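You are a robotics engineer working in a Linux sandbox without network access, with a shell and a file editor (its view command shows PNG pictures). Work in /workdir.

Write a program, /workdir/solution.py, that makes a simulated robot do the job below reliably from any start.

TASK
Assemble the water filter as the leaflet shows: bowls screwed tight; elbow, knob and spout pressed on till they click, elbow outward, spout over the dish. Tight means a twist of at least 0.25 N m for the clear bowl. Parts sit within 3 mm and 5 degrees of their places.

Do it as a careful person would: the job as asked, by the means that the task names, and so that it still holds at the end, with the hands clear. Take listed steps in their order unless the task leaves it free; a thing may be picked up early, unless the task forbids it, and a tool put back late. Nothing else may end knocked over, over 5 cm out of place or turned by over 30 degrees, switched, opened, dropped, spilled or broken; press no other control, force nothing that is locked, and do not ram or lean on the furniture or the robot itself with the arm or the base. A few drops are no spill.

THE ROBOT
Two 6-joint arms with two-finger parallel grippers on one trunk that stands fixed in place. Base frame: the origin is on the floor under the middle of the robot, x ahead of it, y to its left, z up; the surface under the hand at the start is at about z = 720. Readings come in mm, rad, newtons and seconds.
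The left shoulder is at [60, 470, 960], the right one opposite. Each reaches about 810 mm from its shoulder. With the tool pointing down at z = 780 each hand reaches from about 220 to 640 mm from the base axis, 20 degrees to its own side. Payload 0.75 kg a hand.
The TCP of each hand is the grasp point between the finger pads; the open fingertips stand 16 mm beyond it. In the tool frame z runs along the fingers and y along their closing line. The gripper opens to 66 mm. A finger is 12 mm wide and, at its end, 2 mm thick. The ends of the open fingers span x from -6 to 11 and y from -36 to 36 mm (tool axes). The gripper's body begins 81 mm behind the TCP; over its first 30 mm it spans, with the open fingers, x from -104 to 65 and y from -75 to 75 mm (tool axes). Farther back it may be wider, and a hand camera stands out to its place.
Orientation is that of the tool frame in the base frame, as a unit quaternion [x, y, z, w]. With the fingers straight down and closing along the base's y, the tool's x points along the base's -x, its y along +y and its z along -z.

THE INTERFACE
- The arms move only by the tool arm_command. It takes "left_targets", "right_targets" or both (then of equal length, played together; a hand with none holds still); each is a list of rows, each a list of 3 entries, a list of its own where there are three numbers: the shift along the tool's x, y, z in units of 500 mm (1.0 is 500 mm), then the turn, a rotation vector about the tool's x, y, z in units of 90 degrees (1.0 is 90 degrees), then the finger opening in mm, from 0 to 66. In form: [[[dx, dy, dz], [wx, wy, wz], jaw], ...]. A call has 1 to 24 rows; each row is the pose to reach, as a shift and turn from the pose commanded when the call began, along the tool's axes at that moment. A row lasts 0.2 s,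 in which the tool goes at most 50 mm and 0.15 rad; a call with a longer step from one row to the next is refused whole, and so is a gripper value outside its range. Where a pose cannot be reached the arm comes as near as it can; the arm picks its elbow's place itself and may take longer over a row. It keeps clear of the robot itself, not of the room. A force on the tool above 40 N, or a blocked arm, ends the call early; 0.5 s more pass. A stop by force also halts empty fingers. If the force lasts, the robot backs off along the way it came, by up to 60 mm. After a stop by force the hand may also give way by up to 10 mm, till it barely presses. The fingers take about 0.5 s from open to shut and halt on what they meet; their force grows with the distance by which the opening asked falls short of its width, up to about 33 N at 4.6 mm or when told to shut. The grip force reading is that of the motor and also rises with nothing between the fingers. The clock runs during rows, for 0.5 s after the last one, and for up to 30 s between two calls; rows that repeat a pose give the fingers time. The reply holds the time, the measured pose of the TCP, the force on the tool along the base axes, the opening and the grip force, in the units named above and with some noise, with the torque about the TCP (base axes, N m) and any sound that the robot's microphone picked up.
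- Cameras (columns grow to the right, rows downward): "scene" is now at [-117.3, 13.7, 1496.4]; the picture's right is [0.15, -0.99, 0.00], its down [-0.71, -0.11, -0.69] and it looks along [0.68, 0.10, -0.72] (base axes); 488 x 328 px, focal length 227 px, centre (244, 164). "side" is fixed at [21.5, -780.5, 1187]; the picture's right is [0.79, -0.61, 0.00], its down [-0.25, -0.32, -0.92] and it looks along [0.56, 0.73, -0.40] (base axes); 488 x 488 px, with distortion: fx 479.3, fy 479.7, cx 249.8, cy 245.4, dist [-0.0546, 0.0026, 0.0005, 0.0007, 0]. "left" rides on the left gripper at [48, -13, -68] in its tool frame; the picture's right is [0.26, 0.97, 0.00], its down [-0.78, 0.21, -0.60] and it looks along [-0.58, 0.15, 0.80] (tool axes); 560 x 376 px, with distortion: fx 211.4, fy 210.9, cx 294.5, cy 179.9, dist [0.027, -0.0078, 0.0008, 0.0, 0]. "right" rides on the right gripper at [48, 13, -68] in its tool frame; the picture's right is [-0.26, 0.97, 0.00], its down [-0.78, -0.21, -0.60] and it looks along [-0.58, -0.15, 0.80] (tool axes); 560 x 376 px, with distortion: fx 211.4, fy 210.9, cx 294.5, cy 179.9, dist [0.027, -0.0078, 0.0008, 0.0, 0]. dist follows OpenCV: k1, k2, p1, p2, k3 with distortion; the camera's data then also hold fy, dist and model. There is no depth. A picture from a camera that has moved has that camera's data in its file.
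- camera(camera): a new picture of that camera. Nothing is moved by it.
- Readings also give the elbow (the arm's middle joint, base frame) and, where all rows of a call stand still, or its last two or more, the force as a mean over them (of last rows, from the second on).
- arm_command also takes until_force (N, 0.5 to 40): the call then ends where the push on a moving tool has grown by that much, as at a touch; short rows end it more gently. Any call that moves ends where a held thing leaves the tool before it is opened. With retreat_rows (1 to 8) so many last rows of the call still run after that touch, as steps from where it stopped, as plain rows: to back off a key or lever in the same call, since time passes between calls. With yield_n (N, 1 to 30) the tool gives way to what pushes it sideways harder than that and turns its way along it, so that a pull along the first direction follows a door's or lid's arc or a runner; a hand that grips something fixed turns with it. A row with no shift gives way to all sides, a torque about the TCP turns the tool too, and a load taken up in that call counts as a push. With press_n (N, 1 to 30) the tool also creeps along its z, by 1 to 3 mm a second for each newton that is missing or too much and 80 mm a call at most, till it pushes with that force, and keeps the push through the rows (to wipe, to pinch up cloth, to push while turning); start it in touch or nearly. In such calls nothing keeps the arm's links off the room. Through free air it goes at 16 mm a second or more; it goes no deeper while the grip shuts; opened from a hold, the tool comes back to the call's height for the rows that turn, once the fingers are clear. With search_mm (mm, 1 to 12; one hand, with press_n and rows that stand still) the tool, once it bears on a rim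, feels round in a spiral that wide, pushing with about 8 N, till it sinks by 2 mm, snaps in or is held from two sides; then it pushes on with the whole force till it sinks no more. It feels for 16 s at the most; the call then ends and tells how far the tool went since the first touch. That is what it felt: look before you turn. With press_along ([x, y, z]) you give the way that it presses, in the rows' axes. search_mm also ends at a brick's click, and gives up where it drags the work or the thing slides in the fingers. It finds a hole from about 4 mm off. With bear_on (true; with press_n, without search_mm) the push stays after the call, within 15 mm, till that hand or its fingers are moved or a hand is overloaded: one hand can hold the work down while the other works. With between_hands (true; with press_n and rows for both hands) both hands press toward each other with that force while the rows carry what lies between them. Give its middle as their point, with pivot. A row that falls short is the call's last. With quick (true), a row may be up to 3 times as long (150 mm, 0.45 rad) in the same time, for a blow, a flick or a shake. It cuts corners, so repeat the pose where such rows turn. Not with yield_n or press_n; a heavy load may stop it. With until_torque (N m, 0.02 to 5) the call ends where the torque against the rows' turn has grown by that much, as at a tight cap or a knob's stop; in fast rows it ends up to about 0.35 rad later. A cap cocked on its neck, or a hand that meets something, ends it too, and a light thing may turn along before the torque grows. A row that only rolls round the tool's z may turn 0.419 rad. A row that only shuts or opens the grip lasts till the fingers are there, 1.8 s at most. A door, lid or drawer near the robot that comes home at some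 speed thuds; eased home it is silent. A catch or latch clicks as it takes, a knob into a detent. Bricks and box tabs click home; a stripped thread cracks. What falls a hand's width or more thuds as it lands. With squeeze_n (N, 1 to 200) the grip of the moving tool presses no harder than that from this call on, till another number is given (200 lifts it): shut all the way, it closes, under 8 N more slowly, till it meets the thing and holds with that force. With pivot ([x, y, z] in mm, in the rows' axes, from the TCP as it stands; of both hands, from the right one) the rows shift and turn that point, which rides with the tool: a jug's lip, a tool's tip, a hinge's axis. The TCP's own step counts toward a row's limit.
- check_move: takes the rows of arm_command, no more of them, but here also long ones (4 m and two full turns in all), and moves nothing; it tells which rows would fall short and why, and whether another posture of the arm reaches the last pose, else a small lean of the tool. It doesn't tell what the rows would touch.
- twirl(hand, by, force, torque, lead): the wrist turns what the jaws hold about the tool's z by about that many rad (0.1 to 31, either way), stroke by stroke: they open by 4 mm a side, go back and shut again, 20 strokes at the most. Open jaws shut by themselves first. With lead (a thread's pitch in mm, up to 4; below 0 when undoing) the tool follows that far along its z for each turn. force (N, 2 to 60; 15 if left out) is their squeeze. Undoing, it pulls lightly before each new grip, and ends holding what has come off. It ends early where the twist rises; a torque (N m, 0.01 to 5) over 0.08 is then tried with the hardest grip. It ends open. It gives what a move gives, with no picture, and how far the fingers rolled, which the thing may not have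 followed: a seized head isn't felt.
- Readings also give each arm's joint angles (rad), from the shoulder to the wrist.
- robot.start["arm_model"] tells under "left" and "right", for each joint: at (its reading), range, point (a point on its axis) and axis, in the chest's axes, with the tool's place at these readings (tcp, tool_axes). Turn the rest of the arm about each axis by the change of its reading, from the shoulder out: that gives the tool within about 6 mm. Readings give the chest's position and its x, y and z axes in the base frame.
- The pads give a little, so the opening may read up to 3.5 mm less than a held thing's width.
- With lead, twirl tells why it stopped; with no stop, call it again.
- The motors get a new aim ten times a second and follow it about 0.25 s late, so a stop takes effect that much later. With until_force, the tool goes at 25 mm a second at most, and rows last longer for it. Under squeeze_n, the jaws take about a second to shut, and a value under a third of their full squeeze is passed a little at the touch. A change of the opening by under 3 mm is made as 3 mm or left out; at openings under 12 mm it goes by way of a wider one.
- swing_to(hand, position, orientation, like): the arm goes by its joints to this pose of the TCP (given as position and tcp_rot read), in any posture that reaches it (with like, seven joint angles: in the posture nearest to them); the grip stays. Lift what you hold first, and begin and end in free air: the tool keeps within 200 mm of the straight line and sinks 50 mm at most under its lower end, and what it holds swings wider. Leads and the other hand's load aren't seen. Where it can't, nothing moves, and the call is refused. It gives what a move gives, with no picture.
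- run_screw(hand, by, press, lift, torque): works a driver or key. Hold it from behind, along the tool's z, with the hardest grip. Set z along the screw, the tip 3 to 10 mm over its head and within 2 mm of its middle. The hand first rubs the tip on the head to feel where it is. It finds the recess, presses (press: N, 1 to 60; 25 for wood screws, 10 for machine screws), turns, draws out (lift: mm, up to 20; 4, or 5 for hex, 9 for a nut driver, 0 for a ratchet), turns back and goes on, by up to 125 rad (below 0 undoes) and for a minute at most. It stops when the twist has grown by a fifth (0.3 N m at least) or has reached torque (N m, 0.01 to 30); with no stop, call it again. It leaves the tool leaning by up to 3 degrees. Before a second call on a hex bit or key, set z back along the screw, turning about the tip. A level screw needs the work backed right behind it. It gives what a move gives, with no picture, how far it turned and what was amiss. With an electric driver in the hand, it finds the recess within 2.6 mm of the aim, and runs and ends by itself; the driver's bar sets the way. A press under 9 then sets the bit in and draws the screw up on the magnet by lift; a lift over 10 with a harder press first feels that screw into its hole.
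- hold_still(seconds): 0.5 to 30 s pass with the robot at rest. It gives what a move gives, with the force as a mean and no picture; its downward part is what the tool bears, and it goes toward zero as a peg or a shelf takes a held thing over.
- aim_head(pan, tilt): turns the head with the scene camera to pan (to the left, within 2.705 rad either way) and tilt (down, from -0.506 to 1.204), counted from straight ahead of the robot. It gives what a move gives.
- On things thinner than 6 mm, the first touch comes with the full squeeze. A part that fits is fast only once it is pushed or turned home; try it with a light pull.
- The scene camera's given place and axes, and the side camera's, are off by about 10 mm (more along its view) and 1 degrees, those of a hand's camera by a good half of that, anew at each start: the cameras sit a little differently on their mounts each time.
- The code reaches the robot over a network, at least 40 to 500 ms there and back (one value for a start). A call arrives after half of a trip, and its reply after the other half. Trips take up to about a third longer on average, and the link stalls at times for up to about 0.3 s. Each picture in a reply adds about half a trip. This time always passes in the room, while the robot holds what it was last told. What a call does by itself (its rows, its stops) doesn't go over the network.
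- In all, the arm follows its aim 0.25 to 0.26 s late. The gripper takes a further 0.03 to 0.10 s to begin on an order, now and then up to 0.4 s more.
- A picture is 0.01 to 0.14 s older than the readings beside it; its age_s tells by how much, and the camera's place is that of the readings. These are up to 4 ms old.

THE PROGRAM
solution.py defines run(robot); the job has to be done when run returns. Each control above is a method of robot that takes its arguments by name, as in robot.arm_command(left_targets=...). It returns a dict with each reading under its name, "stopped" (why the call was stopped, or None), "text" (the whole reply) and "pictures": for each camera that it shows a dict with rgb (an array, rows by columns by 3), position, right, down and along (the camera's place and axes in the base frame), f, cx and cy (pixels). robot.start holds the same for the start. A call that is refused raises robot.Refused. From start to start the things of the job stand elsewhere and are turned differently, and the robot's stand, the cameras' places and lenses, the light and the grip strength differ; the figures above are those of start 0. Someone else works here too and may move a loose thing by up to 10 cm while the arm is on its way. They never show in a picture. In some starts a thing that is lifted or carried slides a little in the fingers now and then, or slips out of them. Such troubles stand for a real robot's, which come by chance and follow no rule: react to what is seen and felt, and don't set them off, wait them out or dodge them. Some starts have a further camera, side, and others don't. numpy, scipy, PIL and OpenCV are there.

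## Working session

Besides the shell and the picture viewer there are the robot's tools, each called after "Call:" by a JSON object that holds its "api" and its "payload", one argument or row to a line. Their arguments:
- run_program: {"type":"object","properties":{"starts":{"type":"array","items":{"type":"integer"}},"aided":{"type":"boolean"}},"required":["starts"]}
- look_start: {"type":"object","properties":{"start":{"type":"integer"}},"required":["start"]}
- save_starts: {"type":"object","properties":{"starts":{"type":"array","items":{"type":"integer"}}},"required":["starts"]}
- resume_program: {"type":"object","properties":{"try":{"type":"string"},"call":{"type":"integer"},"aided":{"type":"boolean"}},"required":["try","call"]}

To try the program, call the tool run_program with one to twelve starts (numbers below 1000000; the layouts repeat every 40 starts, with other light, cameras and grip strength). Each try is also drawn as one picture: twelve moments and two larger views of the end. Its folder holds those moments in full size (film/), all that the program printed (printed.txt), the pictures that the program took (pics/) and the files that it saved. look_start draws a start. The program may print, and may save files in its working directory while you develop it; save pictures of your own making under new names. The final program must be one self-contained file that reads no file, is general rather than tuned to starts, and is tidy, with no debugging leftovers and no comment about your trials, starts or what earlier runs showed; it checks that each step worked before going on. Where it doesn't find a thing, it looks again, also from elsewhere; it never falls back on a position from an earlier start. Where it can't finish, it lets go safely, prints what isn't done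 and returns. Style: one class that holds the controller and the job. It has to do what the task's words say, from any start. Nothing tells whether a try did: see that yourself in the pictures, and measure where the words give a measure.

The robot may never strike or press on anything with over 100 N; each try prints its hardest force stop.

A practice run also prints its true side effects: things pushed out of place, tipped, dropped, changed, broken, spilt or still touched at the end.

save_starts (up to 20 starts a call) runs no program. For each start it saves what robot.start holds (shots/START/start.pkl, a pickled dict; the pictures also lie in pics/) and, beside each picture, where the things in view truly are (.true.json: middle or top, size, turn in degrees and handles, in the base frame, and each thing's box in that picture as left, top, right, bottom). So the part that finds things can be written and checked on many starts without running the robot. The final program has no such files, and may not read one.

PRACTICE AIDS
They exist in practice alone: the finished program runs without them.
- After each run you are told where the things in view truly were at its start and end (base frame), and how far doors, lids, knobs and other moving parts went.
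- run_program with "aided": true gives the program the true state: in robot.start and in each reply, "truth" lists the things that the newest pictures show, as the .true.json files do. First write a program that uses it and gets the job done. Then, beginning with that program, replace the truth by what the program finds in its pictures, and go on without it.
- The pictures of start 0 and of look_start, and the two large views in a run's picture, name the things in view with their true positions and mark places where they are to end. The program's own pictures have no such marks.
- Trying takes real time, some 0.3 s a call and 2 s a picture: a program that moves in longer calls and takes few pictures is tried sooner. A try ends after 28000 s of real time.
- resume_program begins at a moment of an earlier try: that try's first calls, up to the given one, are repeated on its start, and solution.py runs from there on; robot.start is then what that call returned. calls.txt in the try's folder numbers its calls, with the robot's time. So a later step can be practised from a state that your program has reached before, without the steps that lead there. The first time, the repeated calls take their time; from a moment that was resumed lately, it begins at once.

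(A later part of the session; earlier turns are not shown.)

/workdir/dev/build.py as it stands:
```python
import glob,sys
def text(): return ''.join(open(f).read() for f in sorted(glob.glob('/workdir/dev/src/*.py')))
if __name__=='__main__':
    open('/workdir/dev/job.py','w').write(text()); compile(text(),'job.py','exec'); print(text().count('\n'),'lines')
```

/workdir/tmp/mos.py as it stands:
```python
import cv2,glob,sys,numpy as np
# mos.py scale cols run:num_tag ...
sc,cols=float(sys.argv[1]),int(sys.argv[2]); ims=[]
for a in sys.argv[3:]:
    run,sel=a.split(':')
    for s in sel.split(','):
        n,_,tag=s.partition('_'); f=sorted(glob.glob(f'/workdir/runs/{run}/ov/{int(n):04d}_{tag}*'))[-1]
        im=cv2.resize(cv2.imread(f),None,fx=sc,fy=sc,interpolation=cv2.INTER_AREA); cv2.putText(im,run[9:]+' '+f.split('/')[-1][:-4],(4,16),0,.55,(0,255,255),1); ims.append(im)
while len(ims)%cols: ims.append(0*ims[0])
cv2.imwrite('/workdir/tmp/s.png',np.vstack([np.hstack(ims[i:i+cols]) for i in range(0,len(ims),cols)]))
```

Call:
{"api": "run_program", "payload": {
  "starts": [259,15,22,2095,2085,18,2003,2019,2012,36],
  "aided": true
}}

```text
start 259: the program ran to its end; ended at 1556 s after 795 calls; force stops 0; side effects: none; picture: runs/074_start259/film.png
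truly, at the start (base frame, mm): red seal ring middle [267.0, 170.0, 734.0], turned -90.0 degrees; sediment candle middle [551.0, 462.0, 767.0], turned -118.0 degrees; red seal ring middle [264.0, 86.0, 734.0], turned -93.0 degrees; carbon candle middle [400.0, 476.0, 767.0], turned 145.0 degrees; red seal ring middle [264.0, 3.0, 734.0], turned -90.0 degrees; ceramic candle middle [316.0, 445.0, 767.0], turned 94.0 degrees; drip dish middle [282.0, -368.0, 732.0], turned 24.0 degrees; drip grid middle [572.0, -275.0, 727.0], turned 63.0 degrees; clear bowl middle [382.0, 365.0, 769.0], turned -63.0 degrees; clear bowl middle [260.0, 271.0, 748.0], turned -175.0 degrees; clear bowl middle [209.0, 418.0, 748.0], turned 88.0 degrees; blue inlet elbow middle [241.0, -284.0, 729.0], turned 155.0 degrees; green knob middle [391.0, -237.0, 730.0], turned -162.0 degrees; chrome spout middle [468.0, -376.0, 730.0], turned -114.0 degrees; filter base middle [375.0, 52.0, 746.0], turned -90.0 degrees; leaflet middle [585.0, 175.0, 853.0], turned -77.0 degrees
truly, at the end (base frame, mm): red seal ring middle [366.0, 192.0, 750.0], turned -117.0 degrees; sediment candle middle [367.0, 193.0, 795.0], turned 140.0 degrees; red seal ring middle [368.0, 106.0, 750.0], turned -151.0 degrees; carbon candle middle [367.0, 105.0, 795.0], turned 100.0 degrees; red seal ring middle [367.0, 19.0, 750.0], turned -49.0 degrees; ceramic candle middle [368.0, 19.0, 795.0], turned 170.0 degrees; drip dish middle [368.0, -126.0, 743.0], turned 36.0 degrees; drip grid middle [368.0, -127.0, 756.0], turned 124.0 degrees; clear bowl middle [366.0, 193.0, 801.0], turned -97.0 degrees; clear bowl middle [367.0, 106.0, 801.0], turned -162.0 degrees; clear bowl middle [368.0, 19.0, 801.0], turned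 145.0 degrees; blue inlet elbow middle [366.0, 266.0, 765.0], turned -91.0 degrees; green knob middle [340.0, -55.0, 759.0], turned -150.0 degrees; chrome spout middle [382.0, -88.0, 827.0], turned -90.0 degrees
A bowl is tight: the wrist read 0.53 N m.
A bowl is tight: the wrist read 0.51 N m.
A bowl is tight: the wrist read 0.52 N m.
The filter is assembled.
calls 795 real 1566s cpu 78s sim 1555.5 mem 294

start 15: the program ran to its end; ended at 1737 s after 887 calls; force stops 0; side effects: none; picture: runs/074_start15/film.png
truly, at the start (base frame, mm): red seal ring middle [314.0, 84.0, 734.0], turned -89.0 degrees; sediment candle middle [307.0, 388.0, 767.0], turned -66.0 degrees; red seal ring middle [314.0, -10.0, 734.0], turned -90.0 degrees; carbon candle middle [312.0, 244.0, 767.0], turned -179.0 degrees; red seal ring middle [314.0, -97.0, 734.0], turned -90.0 degrees; ceramic candle middle [375.0, 254.0, 767.0], turned 1.0 degrees; drip dish middle [296.0, -184.0, 732.0], turned -114.0 degrees; drip grid middle [304.0, -284.0, 727.0], turned -90.0 degrees; clear bowl middle [520.0, 403.0, 748.0], turned -10.0 degrees; clear bowl middle [681.0, 235.0, 748.0], turned 23.0 degrees; clear bowl middle [492.0, 277.0, 748.0], turned -125.0 degrees; blue inlet elbow middle [408.0, -312.0, 729.0], turned 173.0 degrees; green knob middle [710.0, -379.0, 730.0], turned -151.0 degrees; chrome spout middle [525.0, -435.0, 735.0], turned -25.0 degrees; leaflet middle [594.0, -61.0, 853.0], turned -92.0 degrees; filter base middle [425.0, -48.0, 746.0], turned -90.0 degrees
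truly, at the end (base frame, mm): red seal ring middle [406.0, 84.0, 750.0], turned -130.0 degrees; sediment candle middle [406.0, 84.0, 795.0], turned -24.0 degrees; red seal ring middle [398.0, -89.0, 750.0], turned -49.0 degrees; carbon candle middle [403.0, -3.0, 795.0], turned 120.0 degrees; red seal ring middle [403.0, -3.0, 750.0], turned -29.0 degrees; ceramic candle middle [399.0, -90.0, 795.0], turned -93.0 degrees; drip dish middle [392.0, -234.0, 743.0], turned -86.0 degrees; drip grid middle [392.0, -234.0, 756.0], turned -34.0 degrees; clear bowl middle [402.0, -3.0, 801.0], turned 174.0 degrees; clear bowl middle [399.0, -90.0, 801.0], turned 180.0 degrees; clear bowl middle [406.0, 84.0, 801.0], turned 53.0 degrees; blue inlet elbow middle [409.0, 157.0, 765.0], turned -92.0 degrees; green knob middle [368.0, -162.0, 759.0], turned -58.0 degrees; chrome spout middle [408.0, -197.0, 827.0], turned -93.0 degrees
A bowl is tight: the wrist read 0.52 N m.
A bowl is tight: the wrist read 0.53 N m.
A bowl is tight: the wrist read 0.52 N m.
The filter is assembled.
calls 887 real 1688s cpu 86s sim 1736.8 mem 294

start 22: the program ran to its end; ended at 1365 s after 774 calls; force stops 0; side effects: none; picture: runs/074_start22/film.png
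truly, at the start (base frame, mm): red seal ring middle [268.0, 182.0, 734.0], turned -89.0 degrees; sediment candle middle [536.0, 495.0, 767.0], turned 127.0 degrees; red seal ring middle [262.0, 94.0, 734.0], turned -89.0 degrees; carbon candle middle [313.0, 448.0, 767.0], turned -134.0 degrees; red seal ring middle [260.0, 0.0, 734.0], turned -89.0 degrees; ceramic candle middle [286.0, 336.0, 767.0], turned 158.0 degrees; drip dish middle [542.0, -244.0, 732.0], turned 164.0 degrees; drip grid middle [260.0, -131.0, 727.0], turned 141.0 degrees; clear bowl middle [553.0, 374.0, 748.0], turned 113.0 degrees; clear bowl middle [415.0, 497.0, 748.0], turned 172.0 degrees; clear bowl middle [394.0, 380.0, 748.0], turned -87.0 degrees; blue inlet elbow middle [378.0, -388.0, 729.0], turned -116.0 degrees; green knob middle [472.0, -66.0, 730.0], turned -116.0 degrees; chrome spout middle [266.0, -299.0, 730.0], turned 173.0 degrees; filter base middle [375.0, 52.0, 746.0], turned -90.0 degrees
truly, at the end (base frame, mm): red seal ring middle [370.0, 105.0, 750.0], turned -132.0 degrees; sediment candle middle [372.0, 192.0, 795.0], turned 70.0 degrees; red seal ring middle [372.0, 192.0, 750.0], turned -131.0 degrees; carbon candle middle [370.0, 105.0, 795.0], turned 166.0 degrees; red seal ring middle [370.0, 19.0, 750.0], turned -48.0 degrees; ceramic candle middle [369.0, 18.0, 795.0], turned 36.0 degrees; drip dish middle [369.0, -125.0, 743.0], turned -164.0 degrees; drip grid middle [369.0, -125.0, 756.0], turned 149.0 degrees; clear bowl middle [371.0, 193.0, 801.0], turned 48.0 degrees; clear bowl middle [370.0, 19.0, 801.0], turned 175.0 degrees; clear bowl middle [370.0, 106.0, 801.0], turned -155.0 degrees; blue inlet elbow middle [372.0, 266.0, 765.0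], turned -90.0 degrees; green knob middle [341.0, -54.0, 759.0], turned -100.0 degrees; chrome spout middle [383.0, -88.0, 827.0], turned -90.0 degrees
A bowl is tight: the wrist read 0.49 N m.
A bowl is tight: the wrist read 0.49 N m.
A bowl is tight: the wrist read 0.49 N m.
The filter is assembled.
calls 774 real 1389s cpu 48s sim 1364.9 mem 295

start 2095: the program ran to its end; ended at 1833 s after 955 calls; force stops 0; side effects: none; picture: runs/074_start2095/film.png
truly, at the start (base frame, mm): red seal ring middle [314.0, 84.0, 734.0], turned -89.0 degrees; sediment candle middle [307.0, 388.0, 767.0], turned -66.0 degrees; red seal ring middle [314.0, -10.0, 734.0], turned -90.0 degrees; carbon candle middle [312.0, 245.0, 767.0], turned -179.0 degrees; red seal ring middle [314.0, -97.0, 734.0], turned -90.0 degrees; ceramic candle middle [375.0, 254.0, 767.0], turned 1.0 degrees; drip dish middle [296.0, -184.0, 732.0], turned -114.0 degrees; drip grid middle [304.0, -284.0, 727.0], turned -90.0 degrees; clear bowl middle [520.0, 403.0, 748.0], turned -10.0 degrees; clear bowl middle [681.0, 235.0, 748.0], turned 23.0 degrees; clear bowl middle [492.0, 278.0, 748.0], turned -125.0 degrees; blue inlet elbow middle [408.0, -312.0, 729.0], turned 173.0 degrees; green knob middle [711.0, -379.0, 730.0], turned -151.0 degrees; chrome spout middle [525.0, -435.0, 735.0], turned -25.0 degrees; filter base middle [425.0, -48.0, 746.0], turned -90.0 degrees; leaflet middle [594.0, -60.0, 853.0], turned -92.0 degrees
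truly, at the end (base frame, mm): red seal ring middle [420.0, -3.0, 750.0], turned -146.0 degrees; sediment candle middle [420.0, 85.0, 795.0], turned -23.0 degrees; red seal ring middle [421.0, 84.0, 750.0], turned -179.0 degrees; carbon candle middle [420.0, -3.0, 795.0], turned 121.0 degrees; red seal ring middle [418.0, -89.0, 750.0], turned -76.0 degrees; ceramic candle middle [418.0, -89.0, 795.0], turned -87.0 degrees; drip dish middle [417.0, -234.0, 743.0], turned -140.0 degrees; drip grid middle [417.0, -234.0, 756.0], turned -59.0 degrees; clear bowl middle [419.0, -3.0, 801.0], turned -175.0 degrees; clear bowl middle [418.0, -90.0, 801.0], turned -157.0 degrees; clear bowl middle [420.0, 84.0, 801.0], turned 56.0 degrees; blue inlet elbow middle [421.0, 157.0, 765.0], turned -90.0 degrees; green knob middle [389.0, -162.0, 759.0], turned -53.0 degrees; chrome spout middle [430.0, -197.0, 827.0], turned -92.0 degrees
A bowl is tight: the wrist read 0.49 N m.
A bowl is tight: the wrist read 0.48 N m.
A bowl is tight: the wrist read 0.51 N m.
Mishap: the spout does not go into its seat.
The filter is assembled.
calls 955 real 1795s cpu 84s sim 1833.1 mem 293

start 2085: the program ran to its end; ended at 1949 s after 1130 calls; force stops 0; side effects: none; picture: runs/074_start2085/film.png
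truly, at the start (base frame, mm): red seal ring middle [361.0, 30.0, 734.0], turned -86.0 degrees; sediment candle middle [438.0, 205.0, 767.0], turned -100.0 degrees; red seal ring middle [363.0, -73.0, 734.0], turned -89.0 degrees; carbon candle middle [362.0, 139.0, 767.0], turned -151.0 degrees; red seal ring middle [364.0, -147.0, 734.0], turned -90.0 degrees; ceramic candle middle [595.0, 49.0, 767.0], turned 18.0 degrees; drip dish middle [477.0, -377.0, 732.0], turned 78.0 degrees; drip grid middle [741.0, -325.0, 727.0], turned 128.0 degrees; clear bowl middle [584.0, 360.0, 748.0], turned 68.0 degrees; clear bowl middle [425.0, 424.0, 748.0], turned 160.0 degrees; clear bowl middle [560.0, 186.0, 748.0], turned -10.0 degrees; blue inlet elbow middle [576.0, -111.0, 729.0], turned 129.0 degrees; green knob middle [334.0, -237.0, 730.0], turned 47.0 degrees; chrome spout middle [412.0, -494.0, 730.0], turned -78.0 degrees; filter base middle [475.0, -98.0, 746.0], turned -90.0 degrees; leaflet middle [775.0, -49.0, 853.0], turned -95.0 degrees
truly, at the end (base frame, mm): red seal ring middle [471.0, 39.0, 750.0], turned -177.0 degrees; sediment candle middle [472.0, 39.0, 795.0], turned 22.0 degrees; red seal ring middle [471.0, -48.0, 750.0], turned 67.0 degrees; carbon candle middle [472.0, -48.0, 795.0], turned 139.0 degrees; red seal ring middle [471.0, -134.0, 750.0], turned -61.0 degrees; ceramic candle middle [472.0, -135.0, 795.0], turned 122.0 degrees; drip dish middle [472.0, -278.0, 743.0], turned 98.0 degrees; drip grid middle [472.0, -278.0, 756.0], turned -131.0 degrees; clear bowl middle [472.0, 39.0, 801.0], turned -140.0 degrees; clear bowl middle [472.0, -48.0, 801.0], turned 168.0 degrees; clear bowl middle [472.0, -135.0, 801.0], turned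 -76.0 degrees; blue inlet elbow middle [472.0, 112.0, 765.0], turned -91.0 degrees; green knob middle [444.0, -208.0, 759.0], turned 67.0 degrees; chrome spout middle [485.0, -242.0, 827.0], turned -91.0 degrees
Mishap: the load has slipped out of the fingers.
Mishap: the load has slipped out of the fingers.
A bowl is tight: the wrist read 0.53 N m.
A bowl is tight: the wrist read 0.62 N m.
Mishap: the bowl is not where it was.
A bowl is tight: the wrist read 0.52 N m.
The filter is assembled.
calls 1130 real 1836s cpu 113s sim 1949.1 mem 295

start 18: the program ran to its end; ended at 2143 s after 1170 calls; force stops 0; side effects: none; picture: runs/074_start18/film.png
truly, at the start (base frame, mm): red seal ring middle [363.0, -33.0, 734.0], turned -87.0 degrees; sediment candle middle [344.0, 292.0, 767.0], turned 143.0 degrees; red seal ring middle [364.0, -110.0, 734.0], turned -92.0 degrees; carbon candle middle [592.0, 271.0, 767.0], turned -27.0 degrees; red seal ring middle [363.0, -205.0, 734.0], turned -87.0 degrees; ceramic candle middle [308.0, 48.0, 767.0], turned -117.0 degrees; drip dish middle [439.0, -523.0, 732.0], turned -119.0 degrees; drip grid middle [583.0, -200.0, 727.0], turned 75.0 degrees; clear bowl middle [372.0, 180.0, 748.0], turned 137.0 degrees; clear bowl middle [666.0, 138.0, 748.0], turned 77.0 degrees; clear bowl middle [528.0, 137.0, 748.0], turned 132.0 degrees; blue inlet elbow middle [608.0, -482.0, 733.0], turned 73.0 degrees; green knob middle [566.0, -25.0, 730.0], turned -22.0 degrees; chrome spout middle [367.0, -334.0, 735.0], turned -97.0 degrees; filter base middle [475.0, -148.0, 746.0], turned -90.0 degrees
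truly, at the end (base frame, mm): red seal ring middle [477.0, -100.0, 750.0], turned -25.0 degrees; sediment candle middle [477.0, -13.0, 795.0], turned -79.0 degrees; red seal ring middle [477.0, -187.0, 750.0], turned -45.0 degrees; carbon candle middle [477.0, -100.0, 795.0], turned 35.0 degrees; red seal ring middle [477.0, -14.0, 750.0], turned 86.0 degrees; ceramic candle middle [477.0, -187.0, 795.0], turned -132.0 degrees; drip dish middle [478.0, -331.0, 743.0], turned -68.0 degrees; drip grid middle [478.0, -331.0, 756.0], turned 59.0 degrees; clear bowl middle [477.0, -100.0, 801.0], turned 146.0 degrees; clear bowl middle [477.0, -187.0, 801.0], turned -157.0 degrees; clear bowl middle [477.0, -13.0, 801.0], turned 86.0 degrees; blue inlet elbow middle [477.0, 60.0, 765.0], turned -90.0 degrees; green knob middle [449.0, -260.0, 759.0], turned 49.0 degrees; chrome spout middle [491.0, -294.0, 827.0], turned -90.0 degrees
A bowl is tight: the wrist read 0.55 N m.
A bowl is tight: the wrist read 0.53 N m.
A bowl is tight: the wrist read 0.49 N m.
The filter is assembled.
calls 1170 real 2025s cpu 123s sim 2143.0 mem 293

start 2003: the program ran to its end; ended at 1395 s after 821 calls; force stops 0; side effects: none; picture: runs/074_start2003/film.png
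truly, at the start (base frame, mm): red seal ring middle [311.0, 67.0, 734.0], turned -86.0 degrees; sediment candle middle [509.0, 224.0, 767.0], turned 76.0 degrees; red seal ring middle [314.0, -21.0, 734.0], turned -86.0 degrees; carbon candle middle [658.0, 298.0, 767.0], turned -70.0 degrees; red seal ring middle [314.0, -97.0, 734.0], turned -90.0 degrees; ceramic candle middle [436.0, 317.0, 767.0], turned 164.0 degrees; drip dish middle [448.0, -345.0, 732.0], turned 10.0 degrees; drip grid middle [268.0, -187.0, 727.0], turned 20.0 degrees; clear bowl middle [336.0, 311.0, 748.0], turned -155.0 degrees; clear bowl middle [320.0, 190.0, 748.0], turned 145.0 degrees; clear bowl middle [331.0, 416.0, 748.0], turned -162.0 degrees; blue inlet elbow middle [333.0, -290.0, 729.0], turned 2.0 degrees; green knob middle [512.0, -23.0, 730.0], turned 93.0 degrees; chrome spout middle [515.0, -411.0, 738.0], turned 163.0 degrees; filter base middle [425.0, -48.0, 746.0], turned -90.0 degrees; leaflet middle [657.0, 17.0, 853.0], turned -87.0 degrees
truly, at the end (base frame, mm): red seal ring middle [411.0, 96.0, 750.0], turned -127.0 degrees; sediment candle middle [411.0, 96.0, 795.0], turned 81.0 degrees; red seal ring middle [413.0, 9.0, 750.0], turned -17.0 degrees; carbon candle middle [412.0, 9.0, 795.0], turned -11.0 degrees; red seal ring middle [414.0, -77.0, 750.0], turned -66.0 degrees; ceramic candle middle [414.0, -78.0, 795.0], turned -78.0 degrees; drip dish middle [417.0, -221.0, 743.0], turned 32.0 degrees; drip grid middle [417.0, -221.0, 756.0], turned 44.0 degrees; clear bowl middle [413.0, 9.0, 801.0], turned -168.0 degrees; clear bowl middle [411.0, 96.0, 801.0], turned 87.0 degrees; clear bowl middle [414.0, -78.0, 801.0], turned 177.0 degrees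; blue inlet elbow middle [410.0, 170.0, 765.0], turned -89.0 degrees; green knob middle [387.0, -151.0, 759.0], turned 96.0 degrees; chrome spout middle [430.0, -184.0, 827.0], turned -89.0 degrees
A bowl is tight: the wrist read 0.51 N m.
A bowl is tight: the wrist read 0.53 N m.
A bowl is tight: the wrist read 0.49 N m.
Mishap: the spout is not where it was.
The filter is assembled.
calls 821 real 1388s cpu 61s sim 1394.9 mem 295

start 2019: the program ran to its end; ended at 1778 s after 916 calls; force stops 0; side effects: none; picture: runs/074_start2019/film.png
truly, at the start (base frame, mm): red seal ring middle [267.0, 170.0, 734.0], turned -90.0 degrees; sediment candle middle [551.0, 462.0, 767.0], turned -118.0 degrees; red seal ring middle [264.0, 86.0, 734.0], turned -93.0 degrees; carbon candle middle [400.0, 476.0, 767.0], turned 145.0 degrees; red seal ring middle [264.0, 3.0, 734.0], turned -90.0 degrees; ceramic candle middle [316.0, 445.0, 767.0], turned 94.0 degrees; drip dish middle [282.0, -368.0, 732.0], turned 24.0 degrees; drip grid middle [572.0, -275.0, 727.0], turned 63.0 degrees; clear bowl middle [382.0, 365.0, 769.0], turned -63.0 degrees; clear bowl middle [260.0, 271.0, 748.0], turned -175.0 degrees; clear bowl middle [209.0, 418.0, 748.0], turned 88.0 degrees; blue inlet elbow middle [241.0, -284.0, 729.0], turned 155.0 degrees; green knob middle [391.0, -237.0, 730.0], turned -162.0 degrees; chrome spout middle [468.0, -376.0, 730.0], turned -114.0 degrees; leaflet middle [585.0, 175.0, 853.0], turned -77.0 degrees; filter base middle [375.0, 52.0, 746.0], turned -90.0 degrees
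truly, at the end (base frame, mm): red seal ring middle [362.0, 198.0, 750.0], turned -147.0 degrees; sediment candle middle [361.0, 198.0, 795.0], turned 131.0 degrees; red seal ring middle [359.0, 113.0, 750.0], turned -153.0 degrees; carbon candle middle [358.0, 111.0, 795.0], turned 98.0 degrees; red seal ring middle [355.0, 24.0, 750.0], turned -135.0 degrees; ceramic candle middle [356.0, 25.0, 795.0], turned -38.0 degrees; drip dish middle [351.0, -120.0, 743.0], turned 83.0 degrees; drip grid middle [351.0, -120.0, 756.0], turned 136.0 degrees; clear bowl middle [361.0, 199.0, 801.0], turned -98.0 degrees; clear bowl middle [358.0, 112.0, 801.0], turned -178.0 degrees; clear bowl middle [355.0, 25.0, 801.0], turned 157.0 degrees; blue inlet elbow middle [364.0, 272.0, 765.0], turned -93.0 degrees; green knob middle [325.0, -47.0, 759.0], turned -106.0 degrees; chrome spout middle [367.0, -83.0, 827.0], turned -90.0 degrees
A bowl is tight: the wrist read 0.48 N m.
A bowl is tight: the wrist read 0.51 N m.
A bowl is tight: the wrist read 0.52 N m.
Mishap: the dish is not where it was.
Mishap: the dish is not where it was.
Mishap: the dish is not where it was.
Mishap: the dish is not where it was.
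The filter is assembled.
calls 916 real 1651s cpu 96s sim 1778.4 mem 293

start 2012: the program ran to its end; ended at 1750 s after 974 calls; force stops 0; side effects: none; picture: runs/074_start2012/film.png
truly, at the start (base frame, mm): red seal ring middle [314.0, 77.0, 734.0], turned -90.0 degrees; sediment candle middle [712.0, 183.0, 767.0], turned 48.0 degrees; red seal ring middle [316.0, -12.0, 734.0], turned -87.0 degrees; carbon candle middle [295.0, 240.0, 767.0], turned -64.0 degrees; red seal ring middle [314.0, -97.0, 734.0], turned -90.0 degrees; ceramic candle middle [273.0, 389.0, 767.0], turned -40.0 degrees; drip dish middle [625.0, -417.0, 732.0], turned 41.0 degrees; drip grid middle [316.0, -265.0, 727.0], turned -118.0 degrees; clear bowl middle [416.0, 263.0, 748.0], turned 90.0 degrees; clear bowl middle [472.0, 399.0, 748.0], turned -40.0 degrees; clear bowl middle [517.0, 267.0, 748.0], turned -166.0 degrees; blue inlet elbow middle [402.0, -372.0, 729.0], turned -49.0 degrees; green knob middle [536.0, 13.0, 730.0], turned -168.0 degrees; chrome spout middle [502.0, -356.0, 730.0], turned -140.0 degrees; filter base middle [425.0, -48.0, 746.0], turned -90.0 degrees; leaflet middle [715.0, -89.0, 853.0], turned -94.0 degrees
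truly, at the end (base frame, mm): red seal ring middle [412.0, 105.0, 750.0], turned -126.0 degrees; sediment candle middle [412.0, 106.0, 795.0], turned 138.0 degrees; red seal ring middle [406.0, 19.0, 750.0], turned 77.0 degrees; carbon candle middle [406.0, 19.0, 795.0], turned -146.0 degrees; red seal ring middle [400.0, -67.0, 750.0], turned -53.0 degrees; ceramic candle middle [401.0, -68.0, 795.0], turned 139.0 degrees; drip dish middle [391.0, -211.0, 743.0], turned 46.0 degrees; drip grid middle [391.0, -211.0, 756.0], turned -64.0 degrees; clear bowl middle [412.0, 106.0, 801.0], turned 98.0 degrees; clear bowl middle [400.0, -67.0, 801.0], turned 172.0 degrees; clear bowl middle [406.0, 19.0, 801.0], turned 110.0 degrees; blue inlet elbow middle [416.0, 179.0, 765.0], turned -94.0 degrees; green knob middle [368.0, -139.0, 759.0], turned 156.0 degrees; chrome spout middle [407.0, -175.0, 827.0], turned -94.0 degrees
Mishap: the load has slipped out of the fingers.
Mishap: the bowl is not where it was.
Mishap: the bowl is not where it was.
A bowl is tight: the wrist read 0.48 N m.
A bowl is tight: the wrist read 0.49 N m.
A bowl is tight: the wrist read 0.51 N m.
The filter is assembled.
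calls 974 real 1700s cpu 79s sim 1750.4 mem 291

start 36: the program ran to its end; ended at 1811 s after 1039 calls; force stops 0; side effects: none; picture: runs/074_start36/film.png
truly, at the start (base frame, mm): red seal ring middle [364.0, 77.0, 734.0], turned -90.0 degrees; sediment candle middle [320.0, 289.0, 767.0], turned -105.0 degrees; red seal ring middle [369.0, -20.0, 734.0], turned -90.0 degrees; carbon candle middle [410.0, 278.0, 767.0], turned -74.0 degrees; red seal ring middle [363.0, -101.0, 734.0], turned -95.0 degrees; ceramic candle middle [647.0, 350.0, 767.0], turned 121.0 degrees; drip dish middle [343.0, -352.0, 732.0], turned 17.0 degrees; drip grid middle [409.0, -445.0, 727.0], turned -5.0 degrees; clear bowl middle [610.0, 31.0, 748.0], turned -86.0 degrees; clear bowl middle [538.0, 289.0, 748.0], turned -1.0 degrees; clear bowl middle [445.0, 459.0, 748.0], turned 156.0 degrees; blue inlet elbow middle [600.0, -72.0, 729.0], turned -37.0 degrees; green knob middle [373.0, -208.0, 730.0], turned -22.0 degrees; chrome spout middle [505.0, -435.0, 730.0], turned 178.0 degrees; filter base middle [475.0, -48.0, 746.0], turned -90.0 degrees
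truly, at the end (base frame, mm): red seal ring middle [473.0, 82.0, 750.0], turned -103.0 degrees; sediment candle middle [473.0, 83.0, 795.0], turned -67.0 degrees; red seal ring middle [474.0, -5.0, 750.0], turned -148.0 degrees; carbon candle middle [473.0, -5.0, 795.0], turned 141.0 degrees; red seal ring middle [473.0, -92.0, 750.0], turned -83.0 degrees; ceramic candle middle [473.0, -92.0, 795.0], turned 39.0 degrees; drip dish middle [473.0, -236.0, 743.0], turned 15.0 degrees; drip grid middle [473.0, -236.0, 756.0], turned 71.0 degrees; clear bowl middle [473.0, -92.0, 801.0], turned 155.0 degrees; clear bowl middle [473.0, -5.0, 801.0], turned -96.0 degrees; clear bowl middle [473.0, 82.0, 801.0], turned -87.0 degrees; blue inlet elbow middle [473.0, 155.0, 765.0], turned -87.0 degrees; green knob middle [444.0, -165.0, 759.0], turned -11.0 degrees; chrome spout middle [486.0, -199.0, 827.0], turned -90.0 degrees
Mishap: the load has slipped out of the fingers.
Mishap: the load has slipped out of the fingers.
A bowl is tight: the wrist read 0.49 N m.
Mishap: the bowl is not where it was.
A bowl is tight: the wrist read 0.53 N m.
Mishap: the load has slipped out of the fingers.
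A bowl is tight: the wrist read 0.48 N m.
The filter is assembled.
calls 1039 real 1709s cpu 94s sim 1810.7 mem 293
```

```bash
cd /workdir; grep -a "dish" runs/074_start2019/log.txt | cut -c1-130; echo; for r in runs/074_*; do echo -n "${r#runs/} "; grep -a "close dish" $r/log.txt | awk '{printf "%s ",$4}'; echo -n " | insp "; grep -a "inspect dish" $r/log.txt | awk '{printf "%s ",$4}'; echo; done
```

```text
#93 found dish 0.80 0.48 [285.5 -365.5 718.4 0.00 0.01 -0.02]
#664 move dish right 1.33 10.82 10.00 56 True
#666 close dish 0.34 42 [0.92 -2.70 -0.33 0.10 0.14 -3.3]
#666 trouble the dish is not where it was
#690 found dish 0.82 0.48 [285.0 -365.0 715.8 -0.00 0.05 0.01]
#690 move dish right 1.65 10.70 10.00 56 True
#693 close dish 0.45 58 [-0.34 -0.28 0.81 -1.17 -0.10 4.8]
#695 close dish 0.34 45 [0.39 0.11 1.19 -0.31 -0.17 0.06]
#695 trouble the dish is not where it was
#719 found dish 0.81 0.49 [285.3 -365.4 716.0 0.01 0.06 0.01]
#719 move dish right 1.65 23.33 20.00 56 True
#721 close dish 0.37 38 [-0.63 -1.84 -0.68 0.35 -0.10 -4.7]
#721 trouble the dish is not where it was
#742 found dish 0.78 0.46 [285.4 -365.1 716.3 0.01 0.07 0.01]
#742 move dish right 2.07 18.68 20.00 56 True
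#745 close dish 0.33 44 [-0.02 0.20 1.07 -1.48 0.13 5.1]
#745 trouble the dish is not where it was
#769 found dish 0.81 0.49 [285.1 -365.2 716.8 0.03 0.08 -0.03]
#769 move dish right 1.52 4.83 0.00 56 True
#771 close dish 0.62 79 [1.65 -0.12 0.81 -0.18 0.00 0.82]
#773 close dish 0.71 91 [-1.06 0.42 2.28 -0.48 -1.79 0.03]
#778 held dish 0.95 106 [1.66 -0.55 -0.71 -1.28 -4.2 -0.01] [53.8]
#780 held dish 0.76 84 [0.31 -0.18 -0.52 -0.23 -0.53 -0.02] [53.8]
#784 lowered dish [-0.48 0.38 10.7 -0.05 0.06 0.02] [-1.00 0.40 0.50] None
#786 lowered dish [1.00 -0.80 -0.47 -0.31 -0.05 0.08] [-3.1 -2.30 6.6] None
#786 lowered dish [1.00 -0.80 -0.47 -0.31 -0.05 0.08] [-3.1 -2.30 6.6] None
#786 lowered dish [1.00 -0.80 -0.47 -0.31 -0.05 0.08] [-3.1 -2.30 6.6] None
#796 inspect dish 0.45 139 [-0.05 0.74 -1.57 -0.58 0.35 0.18]
#796 truth base [357.0, 65.0] -92.0 dish[0, -184, 23] y84 t0
#796 checkpoint fit_part dish

074_start15 0.72 0.63  | insp 0.54 
074_start18 0.72 0.88  | insp 0.62 
074_start2003 0.79 0.86  | insp 0.61 
074_start2012 0.73 0.88  | insp 0.62 
074_start2019 0.34 0.45 0.34 0.37 0.33 0.62 0.71  | insp 0.45 
074_start2085 0.76 0.86  | insp 0.55 
074_start2095 0.82 0.85  | insp 0.68 
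074_start22 0.86 0.85  | insp 0.51 
074_start259 0.70 0.88  | insp 0.78 
074_start36 0.69 0.82  | insp 0.65 
```

```bash
cd /workdir && ls && wc -l dev/src/*.py && head -c 600 solution.py
```

```text
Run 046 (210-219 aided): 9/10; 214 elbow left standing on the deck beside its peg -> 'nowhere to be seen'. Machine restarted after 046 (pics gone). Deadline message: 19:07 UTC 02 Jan
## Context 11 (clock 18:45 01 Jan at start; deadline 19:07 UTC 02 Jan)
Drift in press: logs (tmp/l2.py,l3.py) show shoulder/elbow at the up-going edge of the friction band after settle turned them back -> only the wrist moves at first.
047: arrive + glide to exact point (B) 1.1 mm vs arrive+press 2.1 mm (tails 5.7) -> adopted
dev
pics
runs
shots
solution.py
start0
tmp
   162 dev/src/a_geo.py
   356 dev/src/b_vis.py
   275 dev/src/c_models.py
   334 dev/src/d_robot.py
   103 dev/src/e_find.py
   336 dev/src/f_plan.py
   579 dev/src/g_handle.py
  2145 total
import sys; sys.path.insert(0,'/workdir/dev')
from harness import *
@guarded
def run(robot):
    J=Dev(robot); J.assemble(); J.done()
```

```bash
cd /workdir && python3 dev/final.py; wc -l solution.py; python3 tmp/mos.py 0.5 3 074_start2019:666,695,721,771
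```

```text
unused local plan cost
unused local plan cost
unused global _
2114 lines; longest 130 ; >130: 0
2114 solution.py
```

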